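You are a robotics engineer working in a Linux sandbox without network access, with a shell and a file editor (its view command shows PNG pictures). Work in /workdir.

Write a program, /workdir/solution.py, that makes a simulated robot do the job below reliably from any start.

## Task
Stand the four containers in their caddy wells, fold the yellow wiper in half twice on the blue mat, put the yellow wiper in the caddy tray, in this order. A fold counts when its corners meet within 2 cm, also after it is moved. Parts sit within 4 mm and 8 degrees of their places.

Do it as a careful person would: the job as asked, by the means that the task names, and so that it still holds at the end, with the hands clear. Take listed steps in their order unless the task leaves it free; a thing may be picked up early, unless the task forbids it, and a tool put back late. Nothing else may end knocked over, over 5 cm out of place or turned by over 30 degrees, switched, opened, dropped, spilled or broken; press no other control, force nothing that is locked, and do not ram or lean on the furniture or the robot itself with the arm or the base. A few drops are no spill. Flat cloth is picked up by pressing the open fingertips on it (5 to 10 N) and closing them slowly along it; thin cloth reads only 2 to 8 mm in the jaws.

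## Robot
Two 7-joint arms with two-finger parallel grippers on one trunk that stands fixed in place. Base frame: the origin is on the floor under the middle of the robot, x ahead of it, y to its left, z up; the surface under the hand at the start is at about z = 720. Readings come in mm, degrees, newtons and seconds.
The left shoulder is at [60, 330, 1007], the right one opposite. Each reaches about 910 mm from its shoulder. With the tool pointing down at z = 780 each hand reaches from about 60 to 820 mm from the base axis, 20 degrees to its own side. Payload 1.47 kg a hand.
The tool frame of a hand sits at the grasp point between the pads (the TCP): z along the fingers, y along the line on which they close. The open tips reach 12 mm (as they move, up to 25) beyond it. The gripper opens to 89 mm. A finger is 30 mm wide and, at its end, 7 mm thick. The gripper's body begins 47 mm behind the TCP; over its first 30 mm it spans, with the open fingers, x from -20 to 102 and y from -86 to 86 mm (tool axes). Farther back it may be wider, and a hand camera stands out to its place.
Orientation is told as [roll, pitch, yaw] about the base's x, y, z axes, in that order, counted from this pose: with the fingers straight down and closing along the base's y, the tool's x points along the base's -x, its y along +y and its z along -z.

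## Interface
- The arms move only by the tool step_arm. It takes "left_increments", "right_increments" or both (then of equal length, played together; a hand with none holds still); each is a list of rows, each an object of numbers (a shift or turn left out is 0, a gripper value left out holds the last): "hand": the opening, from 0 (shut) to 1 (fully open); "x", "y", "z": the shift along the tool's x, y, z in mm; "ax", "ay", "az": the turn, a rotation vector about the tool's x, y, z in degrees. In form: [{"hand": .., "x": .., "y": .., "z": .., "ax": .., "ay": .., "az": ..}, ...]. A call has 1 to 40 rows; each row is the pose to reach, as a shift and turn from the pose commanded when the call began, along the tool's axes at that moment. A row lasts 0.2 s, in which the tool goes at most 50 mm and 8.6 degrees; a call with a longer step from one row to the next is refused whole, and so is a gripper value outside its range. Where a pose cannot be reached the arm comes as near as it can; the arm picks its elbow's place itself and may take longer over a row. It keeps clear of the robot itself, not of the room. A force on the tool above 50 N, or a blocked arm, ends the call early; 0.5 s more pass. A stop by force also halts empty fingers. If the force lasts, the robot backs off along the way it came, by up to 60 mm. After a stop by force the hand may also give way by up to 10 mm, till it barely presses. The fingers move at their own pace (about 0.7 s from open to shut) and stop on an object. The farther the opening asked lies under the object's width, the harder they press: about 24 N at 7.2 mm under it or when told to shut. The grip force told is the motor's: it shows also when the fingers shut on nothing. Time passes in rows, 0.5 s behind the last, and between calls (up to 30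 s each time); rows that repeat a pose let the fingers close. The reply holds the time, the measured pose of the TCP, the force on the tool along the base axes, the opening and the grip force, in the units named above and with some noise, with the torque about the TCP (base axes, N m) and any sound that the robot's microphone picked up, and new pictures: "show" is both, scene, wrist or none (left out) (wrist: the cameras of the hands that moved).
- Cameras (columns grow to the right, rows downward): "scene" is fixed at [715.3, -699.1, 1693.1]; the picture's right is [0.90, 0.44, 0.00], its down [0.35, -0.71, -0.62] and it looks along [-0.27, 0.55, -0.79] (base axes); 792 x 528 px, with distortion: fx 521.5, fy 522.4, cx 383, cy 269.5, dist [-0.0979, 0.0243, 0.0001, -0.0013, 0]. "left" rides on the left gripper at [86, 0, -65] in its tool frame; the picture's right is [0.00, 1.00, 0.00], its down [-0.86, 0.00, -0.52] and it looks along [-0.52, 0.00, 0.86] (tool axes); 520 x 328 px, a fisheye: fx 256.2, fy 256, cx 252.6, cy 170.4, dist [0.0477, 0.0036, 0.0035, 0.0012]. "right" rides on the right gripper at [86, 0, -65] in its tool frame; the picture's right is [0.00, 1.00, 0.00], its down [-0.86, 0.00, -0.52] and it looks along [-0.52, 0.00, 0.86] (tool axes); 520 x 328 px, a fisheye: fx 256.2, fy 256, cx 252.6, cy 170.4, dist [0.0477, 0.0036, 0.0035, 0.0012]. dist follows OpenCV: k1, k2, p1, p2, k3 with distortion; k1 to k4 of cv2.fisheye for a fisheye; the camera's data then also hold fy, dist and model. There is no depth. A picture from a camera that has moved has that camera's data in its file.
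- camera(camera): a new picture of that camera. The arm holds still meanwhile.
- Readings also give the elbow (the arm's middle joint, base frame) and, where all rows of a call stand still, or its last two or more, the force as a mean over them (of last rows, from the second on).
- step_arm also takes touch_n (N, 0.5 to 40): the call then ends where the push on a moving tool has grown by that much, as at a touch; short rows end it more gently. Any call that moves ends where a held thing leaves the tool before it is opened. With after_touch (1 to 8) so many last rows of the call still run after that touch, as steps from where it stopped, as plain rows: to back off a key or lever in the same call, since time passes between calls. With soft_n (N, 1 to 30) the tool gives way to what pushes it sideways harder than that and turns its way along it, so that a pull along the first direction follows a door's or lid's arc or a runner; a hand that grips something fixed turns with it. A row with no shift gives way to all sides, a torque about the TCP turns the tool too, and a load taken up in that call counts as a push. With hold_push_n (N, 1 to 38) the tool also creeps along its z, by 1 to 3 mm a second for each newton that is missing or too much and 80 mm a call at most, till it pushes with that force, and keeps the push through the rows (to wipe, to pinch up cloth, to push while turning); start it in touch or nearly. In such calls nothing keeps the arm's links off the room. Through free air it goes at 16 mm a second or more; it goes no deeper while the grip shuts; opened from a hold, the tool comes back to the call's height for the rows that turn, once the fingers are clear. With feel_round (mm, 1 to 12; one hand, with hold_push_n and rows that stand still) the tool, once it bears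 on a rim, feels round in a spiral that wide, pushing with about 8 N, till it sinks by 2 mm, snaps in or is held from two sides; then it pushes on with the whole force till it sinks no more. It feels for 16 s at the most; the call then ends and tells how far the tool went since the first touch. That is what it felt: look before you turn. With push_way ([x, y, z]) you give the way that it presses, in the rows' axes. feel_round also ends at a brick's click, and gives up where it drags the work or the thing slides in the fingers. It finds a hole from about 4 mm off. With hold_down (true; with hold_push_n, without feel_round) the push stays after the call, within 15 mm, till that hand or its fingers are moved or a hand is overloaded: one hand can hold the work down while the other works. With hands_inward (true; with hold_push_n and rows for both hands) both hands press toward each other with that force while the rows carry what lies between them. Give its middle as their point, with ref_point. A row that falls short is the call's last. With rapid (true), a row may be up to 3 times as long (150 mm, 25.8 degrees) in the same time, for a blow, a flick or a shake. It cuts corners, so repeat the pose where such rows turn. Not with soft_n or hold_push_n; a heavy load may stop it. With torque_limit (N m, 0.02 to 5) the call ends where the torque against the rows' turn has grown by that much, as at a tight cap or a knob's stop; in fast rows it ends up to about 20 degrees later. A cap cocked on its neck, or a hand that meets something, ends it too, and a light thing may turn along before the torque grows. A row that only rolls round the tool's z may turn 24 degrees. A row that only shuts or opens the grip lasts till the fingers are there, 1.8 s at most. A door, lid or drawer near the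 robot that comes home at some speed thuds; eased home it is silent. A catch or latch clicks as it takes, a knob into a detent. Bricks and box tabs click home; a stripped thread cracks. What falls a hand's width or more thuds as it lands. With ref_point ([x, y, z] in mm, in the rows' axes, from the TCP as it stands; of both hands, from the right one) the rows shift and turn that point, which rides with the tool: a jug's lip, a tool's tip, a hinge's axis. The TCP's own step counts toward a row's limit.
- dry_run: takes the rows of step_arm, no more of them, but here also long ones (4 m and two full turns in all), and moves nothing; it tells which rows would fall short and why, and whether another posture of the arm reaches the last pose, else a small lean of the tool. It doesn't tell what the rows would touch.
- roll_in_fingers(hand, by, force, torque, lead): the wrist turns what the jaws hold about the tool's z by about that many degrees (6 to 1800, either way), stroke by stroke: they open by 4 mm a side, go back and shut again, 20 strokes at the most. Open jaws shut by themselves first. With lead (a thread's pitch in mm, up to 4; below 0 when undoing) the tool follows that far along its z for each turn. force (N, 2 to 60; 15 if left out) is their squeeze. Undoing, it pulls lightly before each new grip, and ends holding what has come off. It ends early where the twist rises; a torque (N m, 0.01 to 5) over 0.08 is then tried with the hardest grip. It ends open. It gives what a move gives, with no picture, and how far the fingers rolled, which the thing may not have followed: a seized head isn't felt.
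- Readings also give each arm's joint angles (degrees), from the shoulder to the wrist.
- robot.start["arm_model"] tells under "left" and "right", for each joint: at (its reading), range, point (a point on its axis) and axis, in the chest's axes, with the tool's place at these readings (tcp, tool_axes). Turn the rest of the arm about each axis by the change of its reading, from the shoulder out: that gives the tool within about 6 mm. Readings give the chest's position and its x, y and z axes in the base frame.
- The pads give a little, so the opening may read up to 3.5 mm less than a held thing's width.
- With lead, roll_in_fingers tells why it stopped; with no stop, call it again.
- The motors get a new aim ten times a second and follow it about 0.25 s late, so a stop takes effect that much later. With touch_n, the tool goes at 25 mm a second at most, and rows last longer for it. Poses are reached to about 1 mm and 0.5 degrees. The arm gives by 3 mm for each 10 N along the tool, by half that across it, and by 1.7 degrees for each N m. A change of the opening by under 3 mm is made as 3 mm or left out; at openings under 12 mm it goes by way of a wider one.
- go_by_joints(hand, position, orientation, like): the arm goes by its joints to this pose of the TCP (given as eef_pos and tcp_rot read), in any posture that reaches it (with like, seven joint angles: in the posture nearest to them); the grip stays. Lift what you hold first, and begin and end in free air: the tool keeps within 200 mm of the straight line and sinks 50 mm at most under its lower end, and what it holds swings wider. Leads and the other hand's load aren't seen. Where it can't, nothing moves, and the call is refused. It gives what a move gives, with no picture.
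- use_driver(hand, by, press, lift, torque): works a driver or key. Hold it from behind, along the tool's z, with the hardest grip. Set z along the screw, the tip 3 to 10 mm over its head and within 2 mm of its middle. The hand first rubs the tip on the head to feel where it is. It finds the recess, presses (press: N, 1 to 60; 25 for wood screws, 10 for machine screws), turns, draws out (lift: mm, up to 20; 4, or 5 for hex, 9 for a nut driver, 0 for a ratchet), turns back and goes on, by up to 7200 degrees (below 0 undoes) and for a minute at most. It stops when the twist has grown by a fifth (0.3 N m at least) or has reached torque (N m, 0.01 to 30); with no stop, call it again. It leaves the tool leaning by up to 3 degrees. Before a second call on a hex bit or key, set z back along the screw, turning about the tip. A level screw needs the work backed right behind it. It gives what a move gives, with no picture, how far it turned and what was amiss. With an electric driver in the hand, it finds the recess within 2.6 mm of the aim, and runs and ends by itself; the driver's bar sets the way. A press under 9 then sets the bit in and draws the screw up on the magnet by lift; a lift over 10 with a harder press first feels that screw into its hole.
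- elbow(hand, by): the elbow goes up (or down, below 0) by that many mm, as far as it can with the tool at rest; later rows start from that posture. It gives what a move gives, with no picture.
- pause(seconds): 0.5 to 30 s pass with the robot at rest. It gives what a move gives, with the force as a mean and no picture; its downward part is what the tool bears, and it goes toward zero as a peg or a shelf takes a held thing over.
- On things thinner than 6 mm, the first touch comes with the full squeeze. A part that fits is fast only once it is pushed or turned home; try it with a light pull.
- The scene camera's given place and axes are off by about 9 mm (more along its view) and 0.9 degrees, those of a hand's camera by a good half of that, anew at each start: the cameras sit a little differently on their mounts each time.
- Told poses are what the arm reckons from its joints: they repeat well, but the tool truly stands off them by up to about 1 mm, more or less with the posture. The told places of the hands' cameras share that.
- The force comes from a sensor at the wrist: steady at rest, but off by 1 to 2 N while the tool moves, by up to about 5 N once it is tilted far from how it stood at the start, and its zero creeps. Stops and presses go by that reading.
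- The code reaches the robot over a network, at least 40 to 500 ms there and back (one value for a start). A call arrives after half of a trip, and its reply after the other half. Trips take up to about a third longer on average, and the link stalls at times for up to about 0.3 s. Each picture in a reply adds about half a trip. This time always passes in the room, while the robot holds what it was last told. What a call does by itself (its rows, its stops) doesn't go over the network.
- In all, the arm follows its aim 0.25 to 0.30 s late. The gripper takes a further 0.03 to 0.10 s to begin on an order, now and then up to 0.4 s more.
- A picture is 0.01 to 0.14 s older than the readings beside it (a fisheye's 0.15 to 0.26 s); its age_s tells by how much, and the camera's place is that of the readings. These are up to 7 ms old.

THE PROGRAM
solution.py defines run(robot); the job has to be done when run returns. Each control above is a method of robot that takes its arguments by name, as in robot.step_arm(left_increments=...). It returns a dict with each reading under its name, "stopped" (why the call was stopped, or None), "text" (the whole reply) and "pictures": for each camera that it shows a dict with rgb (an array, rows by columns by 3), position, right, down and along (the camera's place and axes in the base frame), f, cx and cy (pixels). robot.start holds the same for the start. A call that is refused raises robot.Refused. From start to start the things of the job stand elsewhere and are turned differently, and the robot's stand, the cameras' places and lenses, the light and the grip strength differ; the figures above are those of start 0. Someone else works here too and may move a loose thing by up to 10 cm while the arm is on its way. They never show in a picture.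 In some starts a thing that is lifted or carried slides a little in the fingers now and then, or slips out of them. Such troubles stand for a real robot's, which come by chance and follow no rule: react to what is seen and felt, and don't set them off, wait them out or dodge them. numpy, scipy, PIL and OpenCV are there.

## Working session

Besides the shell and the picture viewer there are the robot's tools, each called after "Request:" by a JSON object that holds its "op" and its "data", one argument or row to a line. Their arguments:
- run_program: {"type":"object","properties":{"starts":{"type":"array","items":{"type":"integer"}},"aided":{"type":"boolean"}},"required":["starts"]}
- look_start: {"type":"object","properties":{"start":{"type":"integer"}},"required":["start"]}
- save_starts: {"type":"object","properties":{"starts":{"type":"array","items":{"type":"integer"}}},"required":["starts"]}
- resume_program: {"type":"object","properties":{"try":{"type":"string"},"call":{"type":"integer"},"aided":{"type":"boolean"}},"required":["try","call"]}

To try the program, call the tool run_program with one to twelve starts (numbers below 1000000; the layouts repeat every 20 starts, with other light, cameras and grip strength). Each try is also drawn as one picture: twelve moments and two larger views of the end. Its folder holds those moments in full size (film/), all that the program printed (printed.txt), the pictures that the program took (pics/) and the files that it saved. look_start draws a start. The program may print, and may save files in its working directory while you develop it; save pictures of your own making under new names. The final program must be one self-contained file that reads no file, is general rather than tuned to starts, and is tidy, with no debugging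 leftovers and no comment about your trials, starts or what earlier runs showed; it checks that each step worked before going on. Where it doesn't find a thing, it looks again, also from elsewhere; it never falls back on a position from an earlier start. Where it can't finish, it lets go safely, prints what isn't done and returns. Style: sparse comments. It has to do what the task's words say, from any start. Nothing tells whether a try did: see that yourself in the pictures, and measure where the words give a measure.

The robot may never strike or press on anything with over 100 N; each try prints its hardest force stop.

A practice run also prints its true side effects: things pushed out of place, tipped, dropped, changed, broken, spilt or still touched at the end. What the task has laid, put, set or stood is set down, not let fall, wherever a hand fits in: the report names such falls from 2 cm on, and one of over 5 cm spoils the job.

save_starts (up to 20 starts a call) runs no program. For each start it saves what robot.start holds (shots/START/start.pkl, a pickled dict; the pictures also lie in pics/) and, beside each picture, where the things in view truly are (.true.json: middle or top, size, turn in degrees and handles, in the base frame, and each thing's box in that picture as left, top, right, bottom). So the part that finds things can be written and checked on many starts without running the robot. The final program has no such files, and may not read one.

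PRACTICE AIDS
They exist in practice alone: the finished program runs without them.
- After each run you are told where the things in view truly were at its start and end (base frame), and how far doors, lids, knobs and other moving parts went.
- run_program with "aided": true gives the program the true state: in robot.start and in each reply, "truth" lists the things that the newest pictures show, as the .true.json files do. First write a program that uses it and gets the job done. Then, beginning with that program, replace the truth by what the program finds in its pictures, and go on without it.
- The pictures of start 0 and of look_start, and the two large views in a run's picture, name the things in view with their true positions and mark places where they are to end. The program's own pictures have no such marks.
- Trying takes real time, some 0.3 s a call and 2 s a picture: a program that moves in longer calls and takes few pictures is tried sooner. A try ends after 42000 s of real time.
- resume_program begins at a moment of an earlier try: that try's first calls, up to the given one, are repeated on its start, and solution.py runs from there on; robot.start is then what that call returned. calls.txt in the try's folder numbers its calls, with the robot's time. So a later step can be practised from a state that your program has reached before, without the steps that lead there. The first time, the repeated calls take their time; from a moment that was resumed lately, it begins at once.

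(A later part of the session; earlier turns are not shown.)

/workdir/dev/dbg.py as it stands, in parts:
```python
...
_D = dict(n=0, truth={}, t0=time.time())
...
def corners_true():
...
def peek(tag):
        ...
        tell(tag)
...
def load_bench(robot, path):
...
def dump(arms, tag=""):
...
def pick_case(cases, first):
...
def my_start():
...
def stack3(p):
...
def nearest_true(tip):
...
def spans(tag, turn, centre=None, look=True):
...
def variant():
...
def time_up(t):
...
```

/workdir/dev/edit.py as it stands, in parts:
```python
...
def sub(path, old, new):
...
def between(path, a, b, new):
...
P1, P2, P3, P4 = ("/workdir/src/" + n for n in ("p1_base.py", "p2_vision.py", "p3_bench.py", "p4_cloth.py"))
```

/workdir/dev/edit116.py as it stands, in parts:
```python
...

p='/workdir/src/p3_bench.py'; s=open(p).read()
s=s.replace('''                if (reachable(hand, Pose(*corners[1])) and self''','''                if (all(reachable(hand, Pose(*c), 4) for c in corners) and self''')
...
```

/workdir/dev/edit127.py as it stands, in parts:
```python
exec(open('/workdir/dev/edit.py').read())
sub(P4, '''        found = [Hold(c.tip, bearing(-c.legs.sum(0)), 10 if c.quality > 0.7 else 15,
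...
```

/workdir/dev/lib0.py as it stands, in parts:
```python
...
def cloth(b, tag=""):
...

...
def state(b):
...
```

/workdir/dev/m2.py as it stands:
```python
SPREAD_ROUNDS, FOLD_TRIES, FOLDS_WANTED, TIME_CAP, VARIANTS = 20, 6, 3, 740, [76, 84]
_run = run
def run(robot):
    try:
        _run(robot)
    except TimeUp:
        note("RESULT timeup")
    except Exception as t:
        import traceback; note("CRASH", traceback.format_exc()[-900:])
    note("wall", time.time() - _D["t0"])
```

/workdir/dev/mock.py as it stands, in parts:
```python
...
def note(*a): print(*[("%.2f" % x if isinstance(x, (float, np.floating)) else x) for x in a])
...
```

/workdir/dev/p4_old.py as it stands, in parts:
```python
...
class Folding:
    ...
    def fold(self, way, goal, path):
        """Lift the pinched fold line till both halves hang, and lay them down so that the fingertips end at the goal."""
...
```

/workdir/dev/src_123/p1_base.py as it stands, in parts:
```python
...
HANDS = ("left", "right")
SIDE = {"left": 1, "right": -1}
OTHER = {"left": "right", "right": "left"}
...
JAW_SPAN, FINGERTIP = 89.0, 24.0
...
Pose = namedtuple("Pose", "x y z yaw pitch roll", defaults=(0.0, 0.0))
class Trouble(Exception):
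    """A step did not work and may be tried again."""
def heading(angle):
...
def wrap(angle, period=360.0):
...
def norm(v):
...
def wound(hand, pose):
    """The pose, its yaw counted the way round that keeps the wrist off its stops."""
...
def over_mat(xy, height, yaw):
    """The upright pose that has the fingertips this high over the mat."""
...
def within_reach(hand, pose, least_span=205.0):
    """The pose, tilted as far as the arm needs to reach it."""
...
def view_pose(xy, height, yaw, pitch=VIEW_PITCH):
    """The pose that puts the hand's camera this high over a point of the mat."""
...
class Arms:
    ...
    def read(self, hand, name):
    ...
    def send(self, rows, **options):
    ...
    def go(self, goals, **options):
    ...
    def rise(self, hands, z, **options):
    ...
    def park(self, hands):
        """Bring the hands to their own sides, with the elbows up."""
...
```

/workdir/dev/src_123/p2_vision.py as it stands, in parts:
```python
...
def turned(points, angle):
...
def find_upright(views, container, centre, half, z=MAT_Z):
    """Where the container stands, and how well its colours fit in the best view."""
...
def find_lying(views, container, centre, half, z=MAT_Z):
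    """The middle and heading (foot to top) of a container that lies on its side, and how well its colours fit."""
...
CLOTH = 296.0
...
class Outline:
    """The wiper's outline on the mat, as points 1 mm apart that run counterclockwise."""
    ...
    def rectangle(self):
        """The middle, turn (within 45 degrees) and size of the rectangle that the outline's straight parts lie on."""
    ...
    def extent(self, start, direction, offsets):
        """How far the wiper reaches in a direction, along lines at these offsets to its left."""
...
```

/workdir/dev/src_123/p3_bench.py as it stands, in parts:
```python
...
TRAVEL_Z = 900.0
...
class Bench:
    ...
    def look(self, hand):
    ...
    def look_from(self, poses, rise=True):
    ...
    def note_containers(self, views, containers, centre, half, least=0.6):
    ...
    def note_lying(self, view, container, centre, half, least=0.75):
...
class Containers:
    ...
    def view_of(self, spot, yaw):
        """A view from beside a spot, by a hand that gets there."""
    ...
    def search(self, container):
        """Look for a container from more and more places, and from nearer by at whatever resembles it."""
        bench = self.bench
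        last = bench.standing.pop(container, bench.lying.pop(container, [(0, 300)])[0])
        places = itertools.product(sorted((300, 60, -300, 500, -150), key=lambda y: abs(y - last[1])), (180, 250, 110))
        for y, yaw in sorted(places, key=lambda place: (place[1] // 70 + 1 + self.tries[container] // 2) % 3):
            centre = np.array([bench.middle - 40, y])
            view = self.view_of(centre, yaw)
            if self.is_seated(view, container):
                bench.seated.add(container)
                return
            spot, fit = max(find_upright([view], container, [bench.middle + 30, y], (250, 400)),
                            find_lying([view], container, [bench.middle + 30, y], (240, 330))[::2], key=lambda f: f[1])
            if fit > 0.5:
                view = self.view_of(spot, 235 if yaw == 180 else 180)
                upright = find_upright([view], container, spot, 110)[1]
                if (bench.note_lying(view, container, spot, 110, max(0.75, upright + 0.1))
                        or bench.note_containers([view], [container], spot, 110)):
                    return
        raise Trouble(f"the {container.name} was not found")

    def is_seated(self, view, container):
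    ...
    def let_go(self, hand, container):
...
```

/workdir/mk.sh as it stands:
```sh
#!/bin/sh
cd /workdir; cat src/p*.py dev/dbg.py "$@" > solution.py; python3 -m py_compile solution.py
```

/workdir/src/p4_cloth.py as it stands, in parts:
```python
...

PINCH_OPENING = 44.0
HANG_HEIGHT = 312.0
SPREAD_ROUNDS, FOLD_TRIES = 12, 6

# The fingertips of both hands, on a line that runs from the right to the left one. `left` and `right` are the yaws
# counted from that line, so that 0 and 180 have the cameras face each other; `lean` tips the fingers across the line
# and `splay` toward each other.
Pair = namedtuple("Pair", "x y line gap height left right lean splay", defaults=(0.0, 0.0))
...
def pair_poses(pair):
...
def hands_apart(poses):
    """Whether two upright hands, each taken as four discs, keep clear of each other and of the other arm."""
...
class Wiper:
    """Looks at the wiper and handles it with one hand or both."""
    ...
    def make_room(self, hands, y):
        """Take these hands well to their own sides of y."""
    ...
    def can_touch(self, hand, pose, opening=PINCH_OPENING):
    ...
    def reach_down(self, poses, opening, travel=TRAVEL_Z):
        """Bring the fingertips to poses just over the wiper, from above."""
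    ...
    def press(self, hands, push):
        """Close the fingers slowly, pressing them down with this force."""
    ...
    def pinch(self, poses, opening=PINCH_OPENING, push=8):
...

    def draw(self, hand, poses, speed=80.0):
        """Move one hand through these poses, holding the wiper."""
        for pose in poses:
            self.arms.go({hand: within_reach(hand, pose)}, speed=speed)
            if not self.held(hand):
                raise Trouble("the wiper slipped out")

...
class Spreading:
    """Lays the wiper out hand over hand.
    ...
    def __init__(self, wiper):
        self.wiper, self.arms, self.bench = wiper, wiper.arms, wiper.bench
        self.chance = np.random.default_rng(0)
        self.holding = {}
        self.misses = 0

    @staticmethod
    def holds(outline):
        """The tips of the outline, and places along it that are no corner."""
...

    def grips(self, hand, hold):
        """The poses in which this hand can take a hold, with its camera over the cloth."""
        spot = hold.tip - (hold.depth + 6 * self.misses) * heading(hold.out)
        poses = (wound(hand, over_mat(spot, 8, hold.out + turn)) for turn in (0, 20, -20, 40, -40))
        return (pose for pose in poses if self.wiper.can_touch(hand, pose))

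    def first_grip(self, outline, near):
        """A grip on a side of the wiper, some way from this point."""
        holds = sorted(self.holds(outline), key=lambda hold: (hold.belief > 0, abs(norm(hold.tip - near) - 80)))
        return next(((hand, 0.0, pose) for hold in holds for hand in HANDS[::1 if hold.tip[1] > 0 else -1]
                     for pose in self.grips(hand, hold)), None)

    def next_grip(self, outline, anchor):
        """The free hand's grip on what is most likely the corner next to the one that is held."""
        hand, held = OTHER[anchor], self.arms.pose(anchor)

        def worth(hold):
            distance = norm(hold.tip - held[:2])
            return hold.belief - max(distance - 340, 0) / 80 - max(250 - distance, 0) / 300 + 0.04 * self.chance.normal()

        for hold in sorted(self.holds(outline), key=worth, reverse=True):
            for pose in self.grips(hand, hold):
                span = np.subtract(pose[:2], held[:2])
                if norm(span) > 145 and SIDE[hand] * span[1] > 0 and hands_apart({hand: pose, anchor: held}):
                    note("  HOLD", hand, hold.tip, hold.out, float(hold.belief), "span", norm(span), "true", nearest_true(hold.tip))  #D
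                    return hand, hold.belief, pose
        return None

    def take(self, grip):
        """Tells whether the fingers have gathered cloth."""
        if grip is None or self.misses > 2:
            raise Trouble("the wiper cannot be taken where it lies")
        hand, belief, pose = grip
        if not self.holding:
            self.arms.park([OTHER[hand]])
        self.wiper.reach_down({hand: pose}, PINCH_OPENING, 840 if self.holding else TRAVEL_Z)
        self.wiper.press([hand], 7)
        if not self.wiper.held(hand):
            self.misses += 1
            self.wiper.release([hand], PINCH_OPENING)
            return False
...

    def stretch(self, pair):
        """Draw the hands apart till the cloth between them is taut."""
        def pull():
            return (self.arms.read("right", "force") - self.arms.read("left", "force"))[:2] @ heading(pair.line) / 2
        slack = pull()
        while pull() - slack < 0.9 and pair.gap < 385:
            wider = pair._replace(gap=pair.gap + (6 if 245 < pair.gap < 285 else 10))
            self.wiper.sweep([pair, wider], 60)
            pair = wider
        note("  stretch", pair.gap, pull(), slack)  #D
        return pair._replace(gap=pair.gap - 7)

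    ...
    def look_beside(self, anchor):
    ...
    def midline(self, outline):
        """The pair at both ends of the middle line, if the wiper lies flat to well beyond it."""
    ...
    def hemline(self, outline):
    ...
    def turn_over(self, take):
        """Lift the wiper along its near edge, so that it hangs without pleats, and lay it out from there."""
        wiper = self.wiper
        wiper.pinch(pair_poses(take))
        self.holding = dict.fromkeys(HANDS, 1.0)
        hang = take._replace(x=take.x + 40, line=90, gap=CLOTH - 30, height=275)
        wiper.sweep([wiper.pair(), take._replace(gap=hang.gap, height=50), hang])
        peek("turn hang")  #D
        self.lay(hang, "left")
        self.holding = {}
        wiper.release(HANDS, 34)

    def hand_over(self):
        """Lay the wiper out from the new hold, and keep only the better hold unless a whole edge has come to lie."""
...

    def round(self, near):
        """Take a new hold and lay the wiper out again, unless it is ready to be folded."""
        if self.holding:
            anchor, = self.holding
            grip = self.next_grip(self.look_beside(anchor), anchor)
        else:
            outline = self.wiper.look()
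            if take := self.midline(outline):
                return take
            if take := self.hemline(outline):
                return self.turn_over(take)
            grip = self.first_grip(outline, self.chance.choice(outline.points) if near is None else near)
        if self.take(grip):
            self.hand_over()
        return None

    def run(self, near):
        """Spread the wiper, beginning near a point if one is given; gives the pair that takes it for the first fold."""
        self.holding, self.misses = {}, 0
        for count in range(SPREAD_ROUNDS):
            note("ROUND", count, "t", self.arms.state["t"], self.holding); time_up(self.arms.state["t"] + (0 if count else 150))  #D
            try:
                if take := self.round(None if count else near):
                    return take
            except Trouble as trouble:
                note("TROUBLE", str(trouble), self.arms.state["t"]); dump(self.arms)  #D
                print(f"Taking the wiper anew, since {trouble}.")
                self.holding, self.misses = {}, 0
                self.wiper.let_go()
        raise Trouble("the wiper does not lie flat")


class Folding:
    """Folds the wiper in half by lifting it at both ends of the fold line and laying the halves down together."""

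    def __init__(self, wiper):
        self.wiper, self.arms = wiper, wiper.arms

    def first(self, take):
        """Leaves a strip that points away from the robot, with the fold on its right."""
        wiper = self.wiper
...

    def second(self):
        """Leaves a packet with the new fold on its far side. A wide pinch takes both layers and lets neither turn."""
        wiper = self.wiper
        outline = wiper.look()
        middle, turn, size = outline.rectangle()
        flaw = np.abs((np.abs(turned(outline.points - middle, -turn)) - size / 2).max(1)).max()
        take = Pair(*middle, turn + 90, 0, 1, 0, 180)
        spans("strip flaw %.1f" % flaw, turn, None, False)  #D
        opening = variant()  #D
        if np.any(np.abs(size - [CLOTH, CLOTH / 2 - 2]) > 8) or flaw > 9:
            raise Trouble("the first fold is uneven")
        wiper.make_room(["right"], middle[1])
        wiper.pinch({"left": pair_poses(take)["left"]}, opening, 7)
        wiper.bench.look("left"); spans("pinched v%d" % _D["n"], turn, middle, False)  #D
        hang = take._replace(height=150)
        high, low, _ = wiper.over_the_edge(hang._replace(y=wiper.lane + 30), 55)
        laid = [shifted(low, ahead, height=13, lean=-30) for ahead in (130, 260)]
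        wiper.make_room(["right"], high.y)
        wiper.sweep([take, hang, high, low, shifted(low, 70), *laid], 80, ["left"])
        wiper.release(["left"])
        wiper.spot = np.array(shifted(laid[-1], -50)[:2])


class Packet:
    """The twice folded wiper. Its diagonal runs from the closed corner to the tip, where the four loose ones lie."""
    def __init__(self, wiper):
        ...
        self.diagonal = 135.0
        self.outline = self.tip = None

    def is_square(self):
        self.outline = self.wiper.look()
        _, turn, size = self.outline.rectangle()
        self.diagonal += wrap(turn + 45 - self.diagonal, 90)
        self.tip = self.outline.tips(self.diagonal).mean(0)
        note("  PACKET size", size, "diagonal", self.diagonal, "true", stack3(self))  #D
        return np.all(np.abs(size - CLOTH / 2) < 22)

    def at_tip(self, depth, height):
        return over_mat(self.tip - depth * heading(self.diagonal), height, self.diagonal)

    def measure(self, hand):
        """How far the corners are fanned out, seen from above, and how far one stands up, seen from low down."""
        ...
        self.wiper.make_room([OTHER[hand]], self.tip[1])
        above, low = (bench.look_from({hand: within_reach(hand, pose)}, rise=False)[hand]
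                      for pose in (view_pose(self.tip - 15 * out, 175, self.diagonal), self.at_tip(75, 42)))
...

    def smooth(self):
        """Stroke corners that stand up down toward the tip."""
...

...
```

```bash
cd /workdir; cp -r src dev/src_127; cat dev/edit.py; cat > dev/edit130.py <<'E'
exec(open('/workdir/dev/edit.py').read())
P3='/workdir/src/p3_bench.py'
between(P3, '''        places = itertools.product(sorted((300''', '''        raise Trouble(f"the {container.name} was not found")''', '''        yaws = np.roll([180, 250, 110], self.tries[container] // 2)
        for yaw, y in itertools.product(yaws, sorted((300, 60, -300, 500, -150), key=lambda y: abs(y - last[1]))):
            view = self.view_of(np.array([bench.middle - 40, y]), yaw)
            if self.is_seated(view, container):
                bench.seated.add(container)
                return
            first = find_upright([view], container, [bench.middle + 30, y], (250, 400))
            spot, fit = max(first, find_lying([view], container, [bench.middle + 30, y], (240, 330))[::2], key=lambda f: f[1])
            if fit > 0.5:
                view = self.view_of(spot, 235 if yaw == 180 else 180)
                foot, fit = find_upright([view], container, spot, 110)
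                views_agree = fit + first[1] > 1.35 and norm(foot - first[0]) < 12
                if (not views_agree and bench.note_lying(view, container, spot, 110, max(0.75, fit + 0.1))
                        or bench.note_containers([view], [container], spot, 110)):
                    return
''')
sub(P4, '''HANG_HEIGHT = 312.0
SPREAD_ROUNDS, FOLD_TRIES = 12, 6
''', '''HANG_HEIGHT = 312.0
SPREAD_ROUNDS, FOLD_TRIES = 24, 14
# What the jaws read on a ridge of one layer and of two.
ONE_LAYER, TWO_LAYERS = (1.95, 4.6), (3.3, 7.2)
''')
sub(P4, '''    def draw(self, hand, poses, speed=80.0):''', '''    def reads(self, hands, widths):
        return all(widths[0] < self.arms.width(h) < widths[1] for h in hands)

    def unpinch(self, hands, opening=PINCH_OPENING):
        """Open the fingers while pressing them down, which draws the ridge flat again."""
        ramp = np.r_[np.arange(14, opening, 7), opening + 5, opening + 5] / JAW_SPAN
        self.arms.send({h: [{"hand": min(float(w), 1.0)} for w in ramp] for h in hands}, hold_push_n=7)
        for z in (765, 790):
            self.arms.rise(hands, z)

    def draw(self, hand, poses, speed=80.0):''')
between(P4, '''    def grips(self, hand, hold):''', '''    def stretch(self, pair):''', '''    def grips(self, hand, hold):
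        """The poses in which this hand can take a hold, with its camera over the cloth."""
        spot = hold.tip - hold.depth * heading(hold.out)
        poses = (wound(hand, over_mat(spot, 8, hold.out + turn)) for turn in (0, 20, -20, 40, -40))
        return (pose for pose in poses if self.wiper.can_touch(hand, pose) and self.has_room(hand, pose))

    def has_room(self, hand, pose):
        if not self.holding:
            return True
        held = self.arms.pose(OTHER[hand])
        span = np.subtract(pose[:2], held[:2])
        return norm(span) > 145 and SIDE[hand] * span[1] > 0 and hands_apart({hand: pose, OTHER[hand]: held})

    def first_holds(self, outline, near):
        """Hands and holds, first those well inside a side of the wiper and some way from this point."""
        holds = sorted(self.holds(outline), key=lambda hold: (hold.belief > 0, abs(norm(hold.tip - near) - 80)))
        return [(hand, hold._replace(depth=1.7 * hold.depth)) for hold in holds for hand in HANDS[::1 if hold.tip[1] > 0 else -1]]

    def next_holds(self, outline, anchor):
        """The free hand and its holds, first the one that is most likely the corner next to the held one."""
        held = self.arms.pose(anchor)[:2]

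        def worth(hold):
            distance = norm(hold.tip - held)
            return hold.belief - max(distance - 340, 0) / 80 - max(250 - distance, 0) / 300 + 0.04 * self.chance.normal()

        return [(OTHER[anchor], hold) for hold in sorted(self.holds(outline), key=worth, reverse=True)]

    def take(self, options):
        """Take the first hold within reach. Farther from the edge, the fingers get only the top one of several layers."""
        wiper = self.wiper
        hand, hold = next(((h, hold) for h, hold in options if any(self.grips(h, hold))), (None, None))
        if hand is None:
            raise Trouble("the wiper cannot be taken where it lies")
        note("  HOLD", hand, hold.tip, hold.out, float(hold.belief), "span", 0, "true", nearest_true(hold.tip))  #D
        if not self.holding:
            self.arms.park([OTHER[hand]])
        pose = next(self.grips(hand, hold))
        wiper.reach_down({hand: pose}, PINCH_OPENING, 840 if self.holding else TRAVEL_Z)
        wiper.press([hand], 7)
        for depth in (hold.depth + 5, 46 if hold.depth < 30 else 24):
            deeper = Pose(*(hold.tip - depth * heading(hold.out)), *pose[2:])
            if wiper.reads([hand], ONE_LAYER) or not (wiper.can_touch(hand, deeper) and self.has_room(hand, deeper)):
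                break
            wiper.unpinch([hand])
            self.arms.go({hand: deeper._replace(z=785)}, opening=PINCH_OPENING)
            self.arms.go({hand: deeper}, speed=90)
            wiper.press([hand], 7)
        if not wiper.held(hand):
            raise Trouble("the fingers gathered no cloth")
        belief = (hold.belief + 0.2) * (1 if wiper.reads([hand], ONE_LAYER) else 0.4)
        self.holding = {hand: belief, **{h: 0.5 * earlier for h, earlier in self.holding.items()}}

''')
between(P4, '''    def round(self, near):''', '''class Folding:''', '''    def round(self, near):
        """Take a new hold and lay the wiper out again, unless it is ready to be folded."""
        if self.holding:
            self.passes += 1
            if self.passes > 6:
                raise Trouble("a pleat does not come out")
            anchor, = self.holding
            self.take(self.next_holds(self.look_beside(anchor), anchor))
        else:
            outline, self.passes = self.wiper.look(), 0
            if take := self.midline(outline):
                return take
            if take := self.hemline(outline):
                return self.turn_over(take)
            self.take(self.first_holds(outline, self.chance.choice(outline.points) if near is None else near))
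        return self.hand_over()

    def run(self, near):
        """Spread the wiper, beginning near a point if one is given; gives the pair that takes it for the first fold."""
        self.holding = {}
        for count in range(SPREAD_ROUNDS):
            note("ROUND", count, "t", self.arms.state["t"], self.holding); time_up(self.arms.state["t"] + (0 if count else 150))  #D
            try:
                if take := self.round(None if count else near):
                    return take
            except Trouble as trouble:
                note("TROUBLE", str(trouble), self.arms.state["t"]); dump(self.arms)  #D
                print(f"Taking the wiper anew, since {trouble}.")
                self.holding = {}
                self.wiper.let_go()
        raise Trouble("the wiper does not lie flat")


''')
sub(P4, '''        self.misses = 0

    @staticmethod
    def holds''', '''        self.passes = 0

    @staticmethod
    def holds''')
sub(P4, '''        wiper.pinch(pair_poses(take))
        hang = take._replace(height=158''', '''        for opening in (PINCH_OPENING, 52, 38):
            wiper.pinch(pair_poses(take), opening)
            if wiper.reads(HANDS, (1.7, 3.8)):
                break
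            wiper.unpinch(HANDS, opening)
        else:
            raise Trouble("the fingers did not get an even ridge")
        hang = take._replace(height=158''')
between(P4, '''    def second(self):''', '''        hang = take._replace(height=150)''', '''    def strip_middle(self):
        outline = self.wiper.look()
        middle, turn, size = outline.rectangle()
        flaw = np.abs((np.abs(turned(outline.points - middle, -turn)) - size / 2).max(1)).max()
        spans("strip flaw %.1f" % flaw, turn, None, False)  #D
        if np.any(np.abs(size - [CLOTH, CLOTH / 2 - 2]) > 8) or flaw > 7:
            raise Trouble("the first fold is uneven")
        return Pair(*middle, turn + 90, 0, 1, 0, 180)

    def halves_match(self, take):
        """Whether the halves on both sides of the shut fingers are each other's mirror image."""
        outline = Outline(self.wiper.bench.look("left"), take[:2], self.wiper.near_edge)
        widths = outline.extent(take[:2], take.line + 180, [-85, -70, 70, 85])
        spans("pinched v%d skew %.1f" % (_D["n"], widths @ [1, 1, -1, -1] / 2), take.line - 90, take[:2], False)  #D
        return abs(widths[:2].mean() - widths[2:].mean()) < 6

    def second(self):
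        """Leaves a packet with the new fold on its far side. A wide pinch takes both layers and lets neither turn."""
        wiper = self.wiper
        push = variant()  #D
        for opening in (76, 66, 84, 72, 60):
            take = self.strip_middle()
            wiper.make_room(["right"], take.y)
            wiper.pinch({"left": pair_poses(take)["left"]}, opening, push)
            if self.halves_match(take) and wiper.reads(["left"], TWO_LAYERS):
                break
            wiper.unpinch(["left"], opening)
        else:
            raise Trouble("the fingers did not get an even ridge")
''')
between(P4, '''    def is_square(self):''', '''    def at_tip(self''', '''    def is_square(self):
        self.outline = outline = self.wiper.look()
        _, turn, size = outline.rectangle()
        self.diagonal += wrap(turn + 45 - self.diagonal, 90)
        self.tip = outline.tips(self.diagonal).mean(0)
        inside = self.tip - 30 * heading(self.diagonal)
        width = sum(np.median(outline.extent(inside, self.diagonal + way, [-6, 0, 6])) for way in (-45, 135))
        self.stagger = max(width - CLOTH / 2 + 4, 0)
        note("  PACKET size", size, "stagger", self.stagger, "heel", norm(np.subtract(*outline.tips(self.diagonal + 90))), "diagonal", self.diagonal, "true", stack3(self))  #D
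        return np.all(np.abs(size - CLOTH / 2) < 14)

''')
sub(P4, 'self.outline = self.tip = None', 'self.outline = self.tip = self.stagger = None')
between(P4, '''        above, low = (bench.look_from''', '''    def smooth(self):''', '''        above, low = (bench.look_from({hand: within_reach(hand, pose)}, rise=False)[hand] for pose in
                      (view_pose(self.tip - 15 * out, 175, self.diagonal), view_pose(self.tip - 165 * out, 80, self.diagonal, -25)))
        self.arms.rise([hand], 800)
        tips = Outline(above, self.tip, self.wiper.near_edge, ground).tips(self.diagonal)
        self.tip = tips.mean(0)
        seen = Outline(low, self.tip, self.wiper.near_edge, ground).extent(low.origin[:2], self.diagonal, np.arange(-24, 25, 2)).max()
        curl = (1 - ((tips - low.origin[:2]) @ out).max() / seen) * (low.origin[2] - ground)
        note("  MEASURE v%d fan" % _D["n"], norm(tips[0] - tips[1]), "curl", curl, "true", stack3(self))  #D
        return max(norm(tips[0] - tips[1]), self.stagger), max(curl, 0)

''')
E
python3 dev/edit130.py; sed -n 1,200p dev/mock.py | head -80
```

```text
import re
def sub(path, old, new):
    s = open(path).read()
    assert s.count(old) == 1, (path, s.count(old), old[:70])
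    open(path, "w").write(s.replace(old, new))
def between(path, a, b, new):
    s = open(path).read()
    assert s.count(a) == 1, (path, s.count(a), a)
    i = s.index(a); j = s.index(b, i + 1)
    open(path, "w").write(s[:i] + new + s[j:])
P1, P2, P3, P4 = ("/workdir/src/" + n for n in ("p1_base.py", "p2_vision.py", "p3_bench.py", "p4_cloth.py"))
import sys,os,pickle,glob
os.makedirs('/tmp/mock_start0',exist_ok=True); os.chdir('/tmp/mock_start0')
exec(open('/workdir/solution.py').read())
PIC=pickle.load(open('/workdir/runs/115_start5/v047_right.pkl','rb'))[0]
FOLDS_WANTED=1
def note(*a): print(*[("%.2f" % x if isinstance(x, (float, np.floating)) else x) for x in a])
class Mock:
    class Refused(Exception): pass
    def __init__(s):
        s.p={'left':np.array([380,550,1020.]),'right':np.array([380,-480,1020.])}; s.R={h:tool_axes(180) for h in HANDS}
        s.w={h:89. for h in HANDS}; s.t=0; s.j={h:0. for h in HANDS}; s.poly=None; s.start=s.reply()
    def pose(s,h):
        r,p,y=Rotation.from_matrix(s.R[h]*[-1,1,-1]).as_euler('xyz',degrees=True); return Pose(*s.p[h],y,p,r)
    def reply(s):
        d=dict(t=s.t,stopped=None,text='')
        for h in HANDS:
            q=s.pose(h); gap=norm(s.p['left']-s.p['right'])
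            d.update({h+'_eef_pos':s.p[h].copy(),h+'_tcp_rot':[q.roll,q.pitch,q.yaw],h+'_grip_width':s.w[h],h+'_gripper_force':20,h+'_force':[0,-SIDE[h]*2*(gap>268),0],h+'_joint angles':[0]*6+[SIDE[h]*s.j[h]],h+'_elbow':SHOULDER[h]})
        return d
    def step_arm(s,**k):
        base={h:(s.p[h].copy(),s.R[h].copy()) for h in HANDS}; warn=set()
        n=max(len(k.get(h+'_increments',[])) for h in HANDS)
        for i in range(n):
            for h in HANDS:
                if h+'_increments' not in k: continue
                r=k[h+'_increments'][i]; p,R=base[h]
                s.p[h]=p+R@[r.get(a,0) for a in 'xyz']; s.R[h]=R@Rotation.from_rotvec([r.get('a'+a,0) for a in 'xyz'],degrees=True).as_matrix()
                if 'hand' in r: s.w[h]=max(r['hand']*89,4.0)
                q=s.pose(h); s.j[h]+=wrap(wrist_turn(h,q)-s.j[h])
                if not 168<arm_span(h,q)<649: warn.add((h,'span',int(arm_span(h,q))//10*10))
                if abs(s.j[h])>160: warn.add((h,'wrist',int(s.j[h])//10*10))
                if q.x<178 and abs(q.y)<120 and q.z<1100 : warn.add((h,'body',int(q.x)//20*20))
                g=B.clearance([q],44,B.obstacles())[0]
                if g<6: warn.add((h,'gap',int(g)))
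            L,Rr=s.pose('left'),s.pose('right')
            pts=np.concatenate([np.array(list(itertools.product(np.linspace(lo[0],hi[0],5),np.linspace(-hi[1],hi[1],5),np.linspace(lo[2],hi[2],5)))) for lo,hi in hand_boxes(10)])@s.R['left'].T+s.p['left']
            m=B.middle; B.middle=2000; g=B.clearance([Rr],10,pts)[0]; B.middle=m
            if g<8: warn.add(('hands',int(g)))
        if warn: print('     WARN',sorted(warn,key=str),[np.round(s.pose(h)).astype(int).tolist() for h in HANDS],[f.name for f in __import__('traceback').extract_stack()[-7:-3]])
        s.t+=0.2*n+0.7
        return s.reply()
    def go_by_joints(s,hand,position,orientation,like):
        s.p[hand]=np.array(position); s.R[hand]=tool_axes(180); return s.reply()
    def camera(s,camera):
        R=s.R[camera]; pic=dict(PIC,position=s.p[camera]+R@CAMERA_MOUNT,right=R@[0,1,0],down=R@unit(np.array([-.86,0,-.52])),along=R@unit(np.array([-.52,0,.86])))
        v=View(pic); poly=np.array(s.poly(),float)
        pts=np.concatenate([np.linspace(a,b,30) for a,b in zip(poly,np.roll(poly,-1,0))])
        im=np.zeros((328,520,3),np.uint8); im[:]=(85,125,170)
        cv2.fillPoly(im,[(v.project(lift(pts,722))*16).astype(np.int32)],(200,170,40),cv2.LINE_AA,4)
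        return dict(pictures={camera:dict(pic,rgb=im)})
def box(c,a,hx,hy): return np.array(c)+turned([(-hx,-hy),(hx,-hy),(hx,hy),(-hx,hy)],a)
for mx,my in eval(sys.argv[1]):
    print('=====',mx,my)
    M=Mock(); B=Bench(M); B.middle=mx; B.caddy=np.array([mx-60,my-310,0.]); B.seated=set(CONTAINERS); B.heap=np.array([[mx-30.,my]])
    st=dict(n=0,poly=box((mx-30,my),30,80,90))
    M.poly=lambda: st['poly']
    def wrapf(cls,name,after):
        f=cls.__dict__.get('_o'+name) or getattr(cls,name); setattr(cls,'_o'+name,f)
        def g(self,*a):
            r=f(self,*a); after(self,r,*a); return r
        setattr(cls,name,g)
    def a1(self,r,anchor):
        tip=fingertips(self.arms.pose(anchor))[:2]; s=SIDE[anchor]; c=tip+285*heading(180+50*s)
        st['poly']=[tip,c,c+200*heading(180+140*s)]
    def a2(self,end,*a):
        st['n']+=1
        k=st['n']-int(sys.argv[2])
        st['poly']=box((end.x-115,end.y),3,128,146) if k>0 else np.array([(-245,-147),(10,-120),(10,120),(-245,147)])+end[:2] if k==0 else box((end.x-100,end.y),20,80,120)
    wrapf(Spreading,'draw_aside',a1); wrapf(Spreading,'lay',a2)
    wrapf(Folding,'first',lambda self,r,*a: st.update(poly=box(self.wiper.spot,12,147,72)))
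    wrapf(Folding,'second',lambda self,r,*a: st.update(poly=box(self.wiper.spot,0,73,73)))
    f=Wiper.__dict__.get('_od') or Wiper.draw; Wiper._od=f
    def dr(self,hand,poses,speed=80.):
        f(self,hand,poses,speed)
        if speed==40: st.update(poly=box(B.caddy[:2],-20,73,73))
    Wiper.draw=dr
    print(fold_and_store(B), M.t)
```

```bash
cd /workdir; sed -i 's/for opening in (PINCH_OPENING, 52, 38):/for opening in (PINCH_OPENING, 48, 40):/' src/p4_cloth.py
python3 - <<'E'
exec(open('/workdir/dev/edit.py').read())
sub(P4,'for opening in (76, 66, 84, 72, 60):','for opening in WIDE_OPENINGS:')
sub(P4,'PINCH_OPENING = 44.0\n','PINCH_OPENING, WIDE_OPENINGS = 44.0, (76, 66, 84, 72, 60)\n')
E
./mk.sh dev/m2.py; python3 dev/mock.py "[(430,70),(630,-30),(430,-130)]" 3 | grep -v "rect\|press" | cut -c1-200 | tail -60
cat > dev/m9.py <<'E'
CASES = [dict(os=(84, 66, 76), push=14, iron=1), dict(os=(66, 76, 84), push=14, iron=1), dict(os=(80, 70, 60), push=7, iron=1, spread=1)]
FIRST = 130
def iron(p):
    arms = p.arms
    middle, turn, size = p.outline.rectangle()
    for n, (d, s) in enumerate(((36, -19), (36, 19), (66, 19), (66, -19))):
        pose = over_mat(middle + turned((d, s), turn), 12, turn + 180)
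        if n: arms.go({"left": arms.pose("left")._replace(z=775)})
        arms.go({"left": pose._replace(z=775 if n else 800)}, opening=66); arms.go({"left": pose}, speed=90)
        arms.send({"left": [{"z": 0.0}] * 6}, hold_push_n=6)
        peek("x"); note("   iron", d, s, arms.pose("left").z, stack3(p))
    arms.rise(["left"], 800)
def run(robot):
    global WIDE_OPENINGS, VARIANTS
    k = pick_case(CASES, FIRST)
    WIDE_OPENINGS, VARIANTS = k["os"], [k["push"]]
    b = load_bench(robot, BENCH % my_start())
    wiper = Wiper(b); arms = b.arms
    peek("start"); wiper.spot = corners_true()[:, :2].mean(0)
    try:
        Folding(wiper).second()
        p = Packet(wiper); p.is_square(); p.measure("left")
        if k.get("iron"):
            iron(p); p.is_square(); p.measure("left")
        p.smooth(); p.measure("left")
        if k.get("spread"):
            Spreading(wiper).run(p.tip)
    except Exception:
        import traceback; note("CRASH", traceback.format_exc()[-900:])
    note("wall", time.time() - _D["t0"], time.ctime(), arms.state["t"])
BENCH = "/workdir/runs/116_start%d/bench.pkl"
E
./mk.sh dev/m9.py
```

```text
  HOLD right [299.1 -83.7] -232.01 0.00 span 0 true None
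ROUND 1 t 30.00 {'right': 0.2}
  HOLD left [339.1 120.6] 174.80 1.39 span 0 true None
  stretch 270.21 2.00 0.00
ROUND 2 t 66.00 {'left': np.float64(1.5878362692051826)}
  HOLD right [339.3 112.8] -174.89 1.37 span 0 true None
  stretch 269.94 2.00 0.00
     WARN [('right', 'gap', 4)] [[360, 295, 1031, 180, 19, 0], [574, 31, 756, -130, 0, 0]] ['round', 'hand_over', 'put_down', 'move']
     WARN [('right', 'gap', 4)] [[360, 295, 1031, 180, 19, 0], [574, 31, 756, -130, 0, 0]] ['round', 'hand_over', 'put_down', 'release']
ROUND 3 t 102.40 {}
  midline? 293.84 263.95 252.12 [451.  186.5  90.  235.9   8.  180.  180.    0.    0. ]
ROUND 4 t 129.20 {}
  midline? 291.73 292.47 292.43 [453.6  49.   93.3 264.5   8.  180.  180.    0.    0. ]
FLAT 134.60
TROUBLE the fingers did not get an even ridge 168.70
  DUMP  None ['']
     left [446.1 181.  790.  273.3   0.    0. ] [  0.    0.    0.    0.    0.    0.  114.4] [  60.  330. 1007.] 45.00
     right [461.1 -83.  790.  273.3   0.    0. ] [  0.    0.    0.    0.    0.    0.  -61.6] [  60. -330. 1007.] 45.00
Trying again, since the fingers did not get an even ridge.
ROUND 0 t 174.90 {}
  midline? 291.88 292.46 292.43 [454.6  49.1  93.2 264.5   8.  180.  180.    0.    0. ]
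FLAT 178.40
TROUBLE the fingers did not get an even ridge 212.50
  DUMP  None ['']
     left [447.3 181.1 790.  273.2   0.    0. ] [  0.    0.    0.    0.    0.    0.  114.2] [  60.  330. 1007.] 45.00
     right [462.  -83.  790.  273.2   0.    0. ] [  0.    0.    0.    0.    0.    0.  -61.6] [  60. -330. 1007.] 45.00
Trying again, since the fingers did not get an even ridge.
ROUND 0 t 218.70 {}
  midline? 291.91 292.39 292.44 [454.7  49.1  92.9 264.4   8.  180.  180.    0.    0. ]
FLAT 222.20
TROUBLE the fingers did not get an even ridge 256.30
  DUMP  None ['']
     left [448.1 181.1 790.  272.9   0.    0. ] [  0.    0.    0.    0.    0.    0.  113.9] [  60.  330. 1007.] 45.00
     right [461.4 -83.  790.  272.9   0.    0. ] [  0.    0.    0.    0.    0.    0.  -61.3] [  60. -330. 1007.] 45.00
Trying again, since the fingers did not get an even ridge.
ROUND 0 t 262.50 {}
  midline? 291.69 292.43 292.44 [455.   49.1  93.1 264.4   8.  180.  180.    0.    0. ]
FLAT 266.00
TROUBLE the fingers did not get an even ridge 300.10
  DUMP  None ['']
     left [448.  181.1 790.  273.1   0.    0. ] [  0.    0.    0.    0.    0.    0.  114.1] [  60.  330. 1007.] 45.00
     right [462.1 -82.9 790.  273.1   0.    0. ] [  0.    0.    0.    0.    0.    0.  -61.5] [  60. -330. 1007.] 45.00
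Trying again, since the fingers did not get an even ridge.
ROUND 0 t 306.30 {}
  midline? 291.90 292.39 292.44 [454.7  49.1  92.9 264.4   8.  180.  180.    0.    0. ]
FLAT 309.80
TROUBLE the fingers did not get an even ridge 343.90
  DUMP  None ['']
     left [448.1 181.1 790.  272.9   0.    0. ] [  0.    0.    0.    0.    0.    0.  113.9] [  60.  330. 1007.] 45.00
     right [461.4 -82.9 790.  272.9   0.    0. ] [  0.    0.    0.    0.    0.    0.  -61.3] [  60. -330. 1007.] 45.00
Trying again, since the fingers did not get an even ridge.
ROUND 0 t 350.10 {}
  midline? 291.69 292.43 292.44 [455.   49.1  93.1 264.4   8.  180.  180.    0.    0. ]
FLAT 353.60
TROUBLE the fingers did not get an even ridge 387.70
  DUMP  None ['']
     left [448.  181.1 790.  273.1   0.    0. ] [  0.    0.    0.    0.    0.    0.  114.1] [  60.  330. 1007.] 45.00
     right [462.1 -82.9 790.  273.1   0.    0. ] [  0.    0.    0.    0.    0.    0.  -61.5] [  60. -330. 1007.] 45.00
Trying again, since the fingers did not get an even ridge.
False 393.9000000000003
```

```bash
cd /workdir; python3 - <<'E'
exec(open('/workdir/dev/edit.py').read())
sub(P4,'''        for opening in (PINCH_OPENING, 48, 40):
            wiper.pinch(pair_poses(take), opening)
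            if wiper.reads(HANDS, (1.7, 3.8)):
                break
            wiper.unpinch(HANDS, opening)
        else:
            raise Trouble("the fingers did not get an even ridge")
''','''        wiper.pinch(pair_poses(take))
        for opening in (48, 40):
            if not wiper.reads(HANDS, (1.7, 3.8)):
                wiper.unpinch(HANDS)
                wiper.pinch(pair_poses(take), opening)
''')
sub('/workdir/dev/mock.py',"*89,4.0)","*89,3.5)")
E
./mk.sh dev/m2.py; python3 dev/mock.py "[(430,70),(630,-30),(430,-130)]" 3 | grep  "===\|WARN\|TROUBLE\|MEASURE\|True\|False\|Error" | cut -c1-200 | head -40; ./mk.sh dev/m9.py
```

```text
===== 430 70
     WARN [('left', 'gap', 4)] [[574, 302, 756, 130, 0, 0], [360, 38, 1031, -180, 19, 0]] ['round', 'hand_over', 'put_down', 'move']
     WARN [('left', 'gap', 4)] [[574, 302, 756, 130, 0, 0], [360, 38, 1031, -180, 19, 0]] ['round', 'hand_over', 'put_down', 'release']
  MEASURE v12 fan 1.85 curl 1.25 true None
  MEASURE v16 fan 1.88 curl -2.46 true None
True 243.80000000000018
===== 630 -30
  MEASURE v28 fan 1.86 curl 2.17 true None
  MEASURE v32 fan 1.88 curl -2.46 true None
True 244.5000000000002
===== 430 -130
     WARN [('right', 'gap', 4)] [[360, 295, 1031, 180, 19, 0], [574, 31, 756, -130, 0, 0]] ['round', 'hand_over', 'put_down', 'move']
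     WARN [('right', 'gap', 4)] [[360, 295, 1031, 180, 19, 0], [574, 31, 756, -130, 0, 0]] ['round', 'hand_over', 'put_down', 'release']
  MEASURE v44 fan 1.89 curl 1.46 true None
  MEASURE v48 fan 2.79 curl -1.97 true None
True 241.1000000000002
```

Request:
{"op": "resume_program", "data": {
  "try": "116_start14",
  "call": 246,
  "aided": true
}}

```text
start 14: the program ran to its end; ended at 462 s after 12 calls; force stops 0; side effects: wk wiper is still touched; picture: runs/130_start14/film.png
truly, at the start (base frame, mm): rinse bottle middle [330.0, 550.0, 790.0], turned 102.0 degrees; swab canister middle [303.0, 318.0, 773.0], turned -148.0 degrees; duster can middle [529.0, 470.0, 782.0], turned -180.0 degrees; lens fluid vial middle [405.0, 590.0, 764.0], turned -7.0 degrees; yellow wiper middle [399.0, 60.0, 734.0], its own corners [[440.0, 83.0, 721.0], [490.0, 24.0, 740.0], [284.0, 4.0, 721.0], [403.0, 140.0, 721.0]], 29% lying open; blue mat top [430.0, 70.0, 720.0], turned -90.0 degrees; caddy tray top [370.0, -240.0, 724.0], turned -90.0 degrees; laser line leaflet middle [741.0, 50.0, 853.0], turned 90.0 degrees; wipe-down caddy middle [406.0, -240.0, 737.0], turned -90.0 degrees
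truly, at the end (base frame, mm): rinse bottle middle [510.0, -156.0, 794.0], turned 100.0 degrees; swab canister middle [510.0, -335.0, 777.0], turned -147.0 degrees; duster can middle [511.0, -276.0, 786.0], turned -179.0 degrees; lens fluid vial middle [509.0, -219.0, 768.0], turned 173.0 degrees; yellow wiper middle [404.0, 137.0, 726.0], its own corners [[502.0, 226.0, 722.0], [280.0, 181.0, 721.0], [279.0, 181.0, 723.0], [500.0, 225.0, 729.0]], 38% lying open; blue mat top [430.0, 70.0, 720.0], turned -90.0 degrees; caddy tray top [370.0, -239.0, 724.0], turned -90.0 degrees; wipe-down caddy middle [406.0, -239.0, 737.0], turned -90.0 degrees; laser line leaflet middle [741.0, 50.0, 853.0], turned 90.0 degrees
```

```bash
cd /workdir; grep -v " T \|rect" runs/130_*/log.txt | sed 's/, /,/g' | cut -c1-170
```

```text
case {'os': (84,66,76),'push': 14,'iron': 1}
VARIANT 14
  LOCAL strip flaw 2.8 [[149,0,1],[-148,1,1],[-148,1,3],[147,-1,8]]
  elbow right 126 27 [-0.1  0.5  0.3 -0.1  0.2  0.5  1.5]
  press {'left': (91.5,701.7)}
CRASH Traceback (most recent call last):
  File "solution.py",line 1958,in run
    Folding(wiper).second()
    ~~~~~~~~~~~~~~~~~~~~~^^
  File "solution.py",line 1671,in second
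    wiper.pinch({"left": pair_poses(take)["left"]},opening,push)
    ~~~~~~~~~~~^^^^^^^^^^^^^^^^^^^^^^^^^^^^^^^^^^^^^^^^^^^^^^^^^^^
  File "solution.py",line 1338,in pinch
    raise Trouble("the fingers gathered no cloth")
<run_path>.Trouble: the fingers gathered no cloth

wall 287.82 Mon Jan  4 12:53:47 2027 462.10
```

```bash
cd /workdir; tail -13 runs/130_start14/calls.txt | cut -c1-250; ls runs/130_start14/film
```

```text
246 394.4 s camera
247 395.5 s pause
248 395.6 s camera
249 396.6 s step_arm
250 398.0 s step_arm
251 398.1 s camera
252 400.7 s step_arm
253 402.2 s elbow
254 405.9 s step_arm
255 407.1 s step_arm
256 409.1 s step_arm
257 461.3 s step_arm
258 462.1 s step_arm
00_394s.png
01_394s.png
02_396s.png
03_396s.png
04_396s.png
05_396s.png
06_461s.png
07_461s.png
08_461s.png
09_461s.png
10_462s.png
11_462s.png
```

View /workdir/runs/130_start14/film.png

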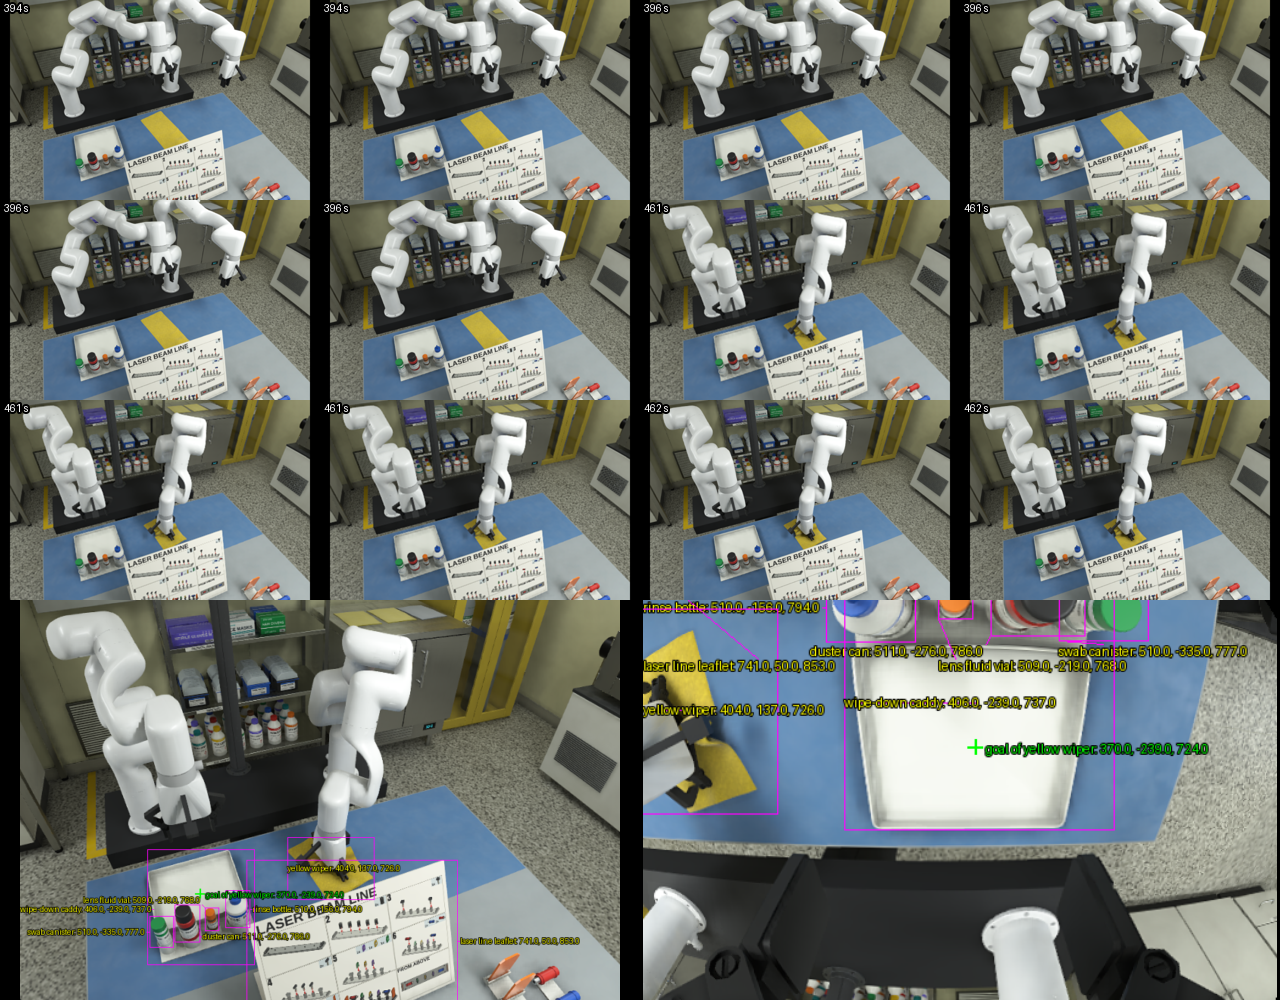

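```bash
cd /workdir; python3 - <<'E'
exec(open('/workdir/dev/edit.py').read())
sub(P4,'(76, 66, 84, 72, 60)','(76, 66, 80, 72, 60)')
s=open('/workdir/dev/m9.py').read().split('\n')
s[0]='CASES = [dict(os=(66, 76, 80), push=7, iron=1), dict(os=(72, 66, 76), push=4, iron=1), dict(os=(80, 70, 60), push=7, iron=1, spread=1)]'; s[1]='FIRST = 131'
open('/workdir/dev/m9.py','w').write('\n'.join(s))
E
./mk.sh dev/m9.py
```

```text
(no output)
```

Request:
{"op": "resume_program", "data": {
  "try": "116_start14",
  "call": 246,
  "aided": true
}}

```text
start 14: the program ran to its end; ended at 528 s after 80 calls; force stops 0; side effects: none; picture: runs/131_start14/film.png
truly, at the start (base frame, mm): rinse bottle middle [330.0, 550.0, 790.0], turned 102.0 degrees; swab canister middle [303.0, 318.0, 773.0], turned -148.0 degrees; duster can middle [529.0, 470.0, 782.0], turned -180.0 degrees; lens fluid vial middle [405.0, 590.0, 764.0], turned -7.0 degrees; yellow wiper middle [399.0, 60.0, 734.0], its own corners [[440.0, 83.0, 721.0], [490.0, 24.0, 740.0], [284.0, 4.0, 721.0], [403.0, 140.0, 721.0]], 29% lying open; blue mat top [430.0, 70.0, 720.0], turned -90.0 degrees; caddy tray top [370.0, -240.0, 724.0], turned -90.0 degrees; laser line leaflet middle [741.0, 50.0, 853.0], turned 90.0 degrees; wipe-down caddy middle [406.0, -240.0, 737.0], turned -90.0 degrees
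truly, at the end (base frame, mm): rinse bottle middle [510.0, -156.0, 794.0], turned 100.0 degrees; swab canister middle [510.0, -335.0, 777.0], turned -147.0 degrees; duster can middle [511.0, -276.0, 786.0], turned -179.0 degrees; lens fluid vial middle [509.0, -219.0, 768.0], turned 173.0 degrees; yellow wiper middle [393.0, 127.0, 725.0], its own corners [[323.0, 191.0, 725.0], [299.0, 180.0, 721.0], [320.0, 164.0, 730.0], [323.0, 190.0, 721.0]], 28% lying open; blue mat top [430.0, 70.0, 720.0], turned -90.0 degrees; caddy tray top [370.0, -239.0, 724.0], turned -90.0 degrees; wipe-down caddy middle [406.0, -239.0, 737.0], turned -90.0 degrees; laser line leaflet middle [741.0, 50.0, 853.0], turned 90.0 degrees
```

Request:
{"op": "resume_program", "data": {
  "try": "116_start14",
  "call": 246,
  "aided": true
}}

```text
start 14: the program ran to its end; ended at 500 s after 66 calls; force stops 0; side effects: none; picture: runs/132_start14/film.png
truly, at the start (base frame, mm): rinse bottle middle [330.0, 550.0, 790.0], turned 102.0 degrees; swab canister middle [303.0, 318.0, 773.0], turned -148.0 degrees; duster can middle [529.0, 470.0, 782.0], turned -180.0 degrees; lens fluid vial middle [405.0, 590.0, 764.0], turned -7.0 degrees; yellow wiper middle [399.0, 60.0, 734.0], its own corners [[440.0, 83.0, 721.0], [490.0, 24.0, 740.0], [284.0, 4.0, 721.0], [403.0, 140.0, 721.0]], 29% lying open; blue mat top [430.0, 70.0, 720.0], turned -90.0 degrees; caddy tray top [370.0, -240.0, 724.0], turned -90.0 degrees; laser line leaflet middle [741.0, 50.0, 853.0], turned 90.0 degrees; wipe-down caddy middle [406.0, -240.0, 737.0], turned -90.0 degrees
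truly, at the end (base frame, mm): rinse bottle middle [510.0, -156.0, 794.0], turned 100.0 degrees; swab canister middle [510.0, -335.0, 777.0], turned -147.0 degrees; duster can middle [511.0, -276.0, 786.0], turned -179.0 degrees; lens fluid vial middle [509.0, -219.0, 768.0], turned 173.0 degrees; yellow wiper middle [393.0, 130.0, 724.0], its own corners [[317.0, 195.0, 724.0], [316.0, 194.0, 724.0], [324.0, 206.0, 725.0], [323.0, 198.0, 721.0]], 27% lying open; blue mat top [430.0, 70.0, 720.0], turned -90.0 degrees; caddy tray top [370.0, -239.0, 724.0], turned -90.0 degrees; wipe-down caddy middle [406.0, -239.0, 737.0], turned -90.0 degrees; laser line leaflet middle [741.0, 50.0, 853.0], turned 90.0 degrees
```

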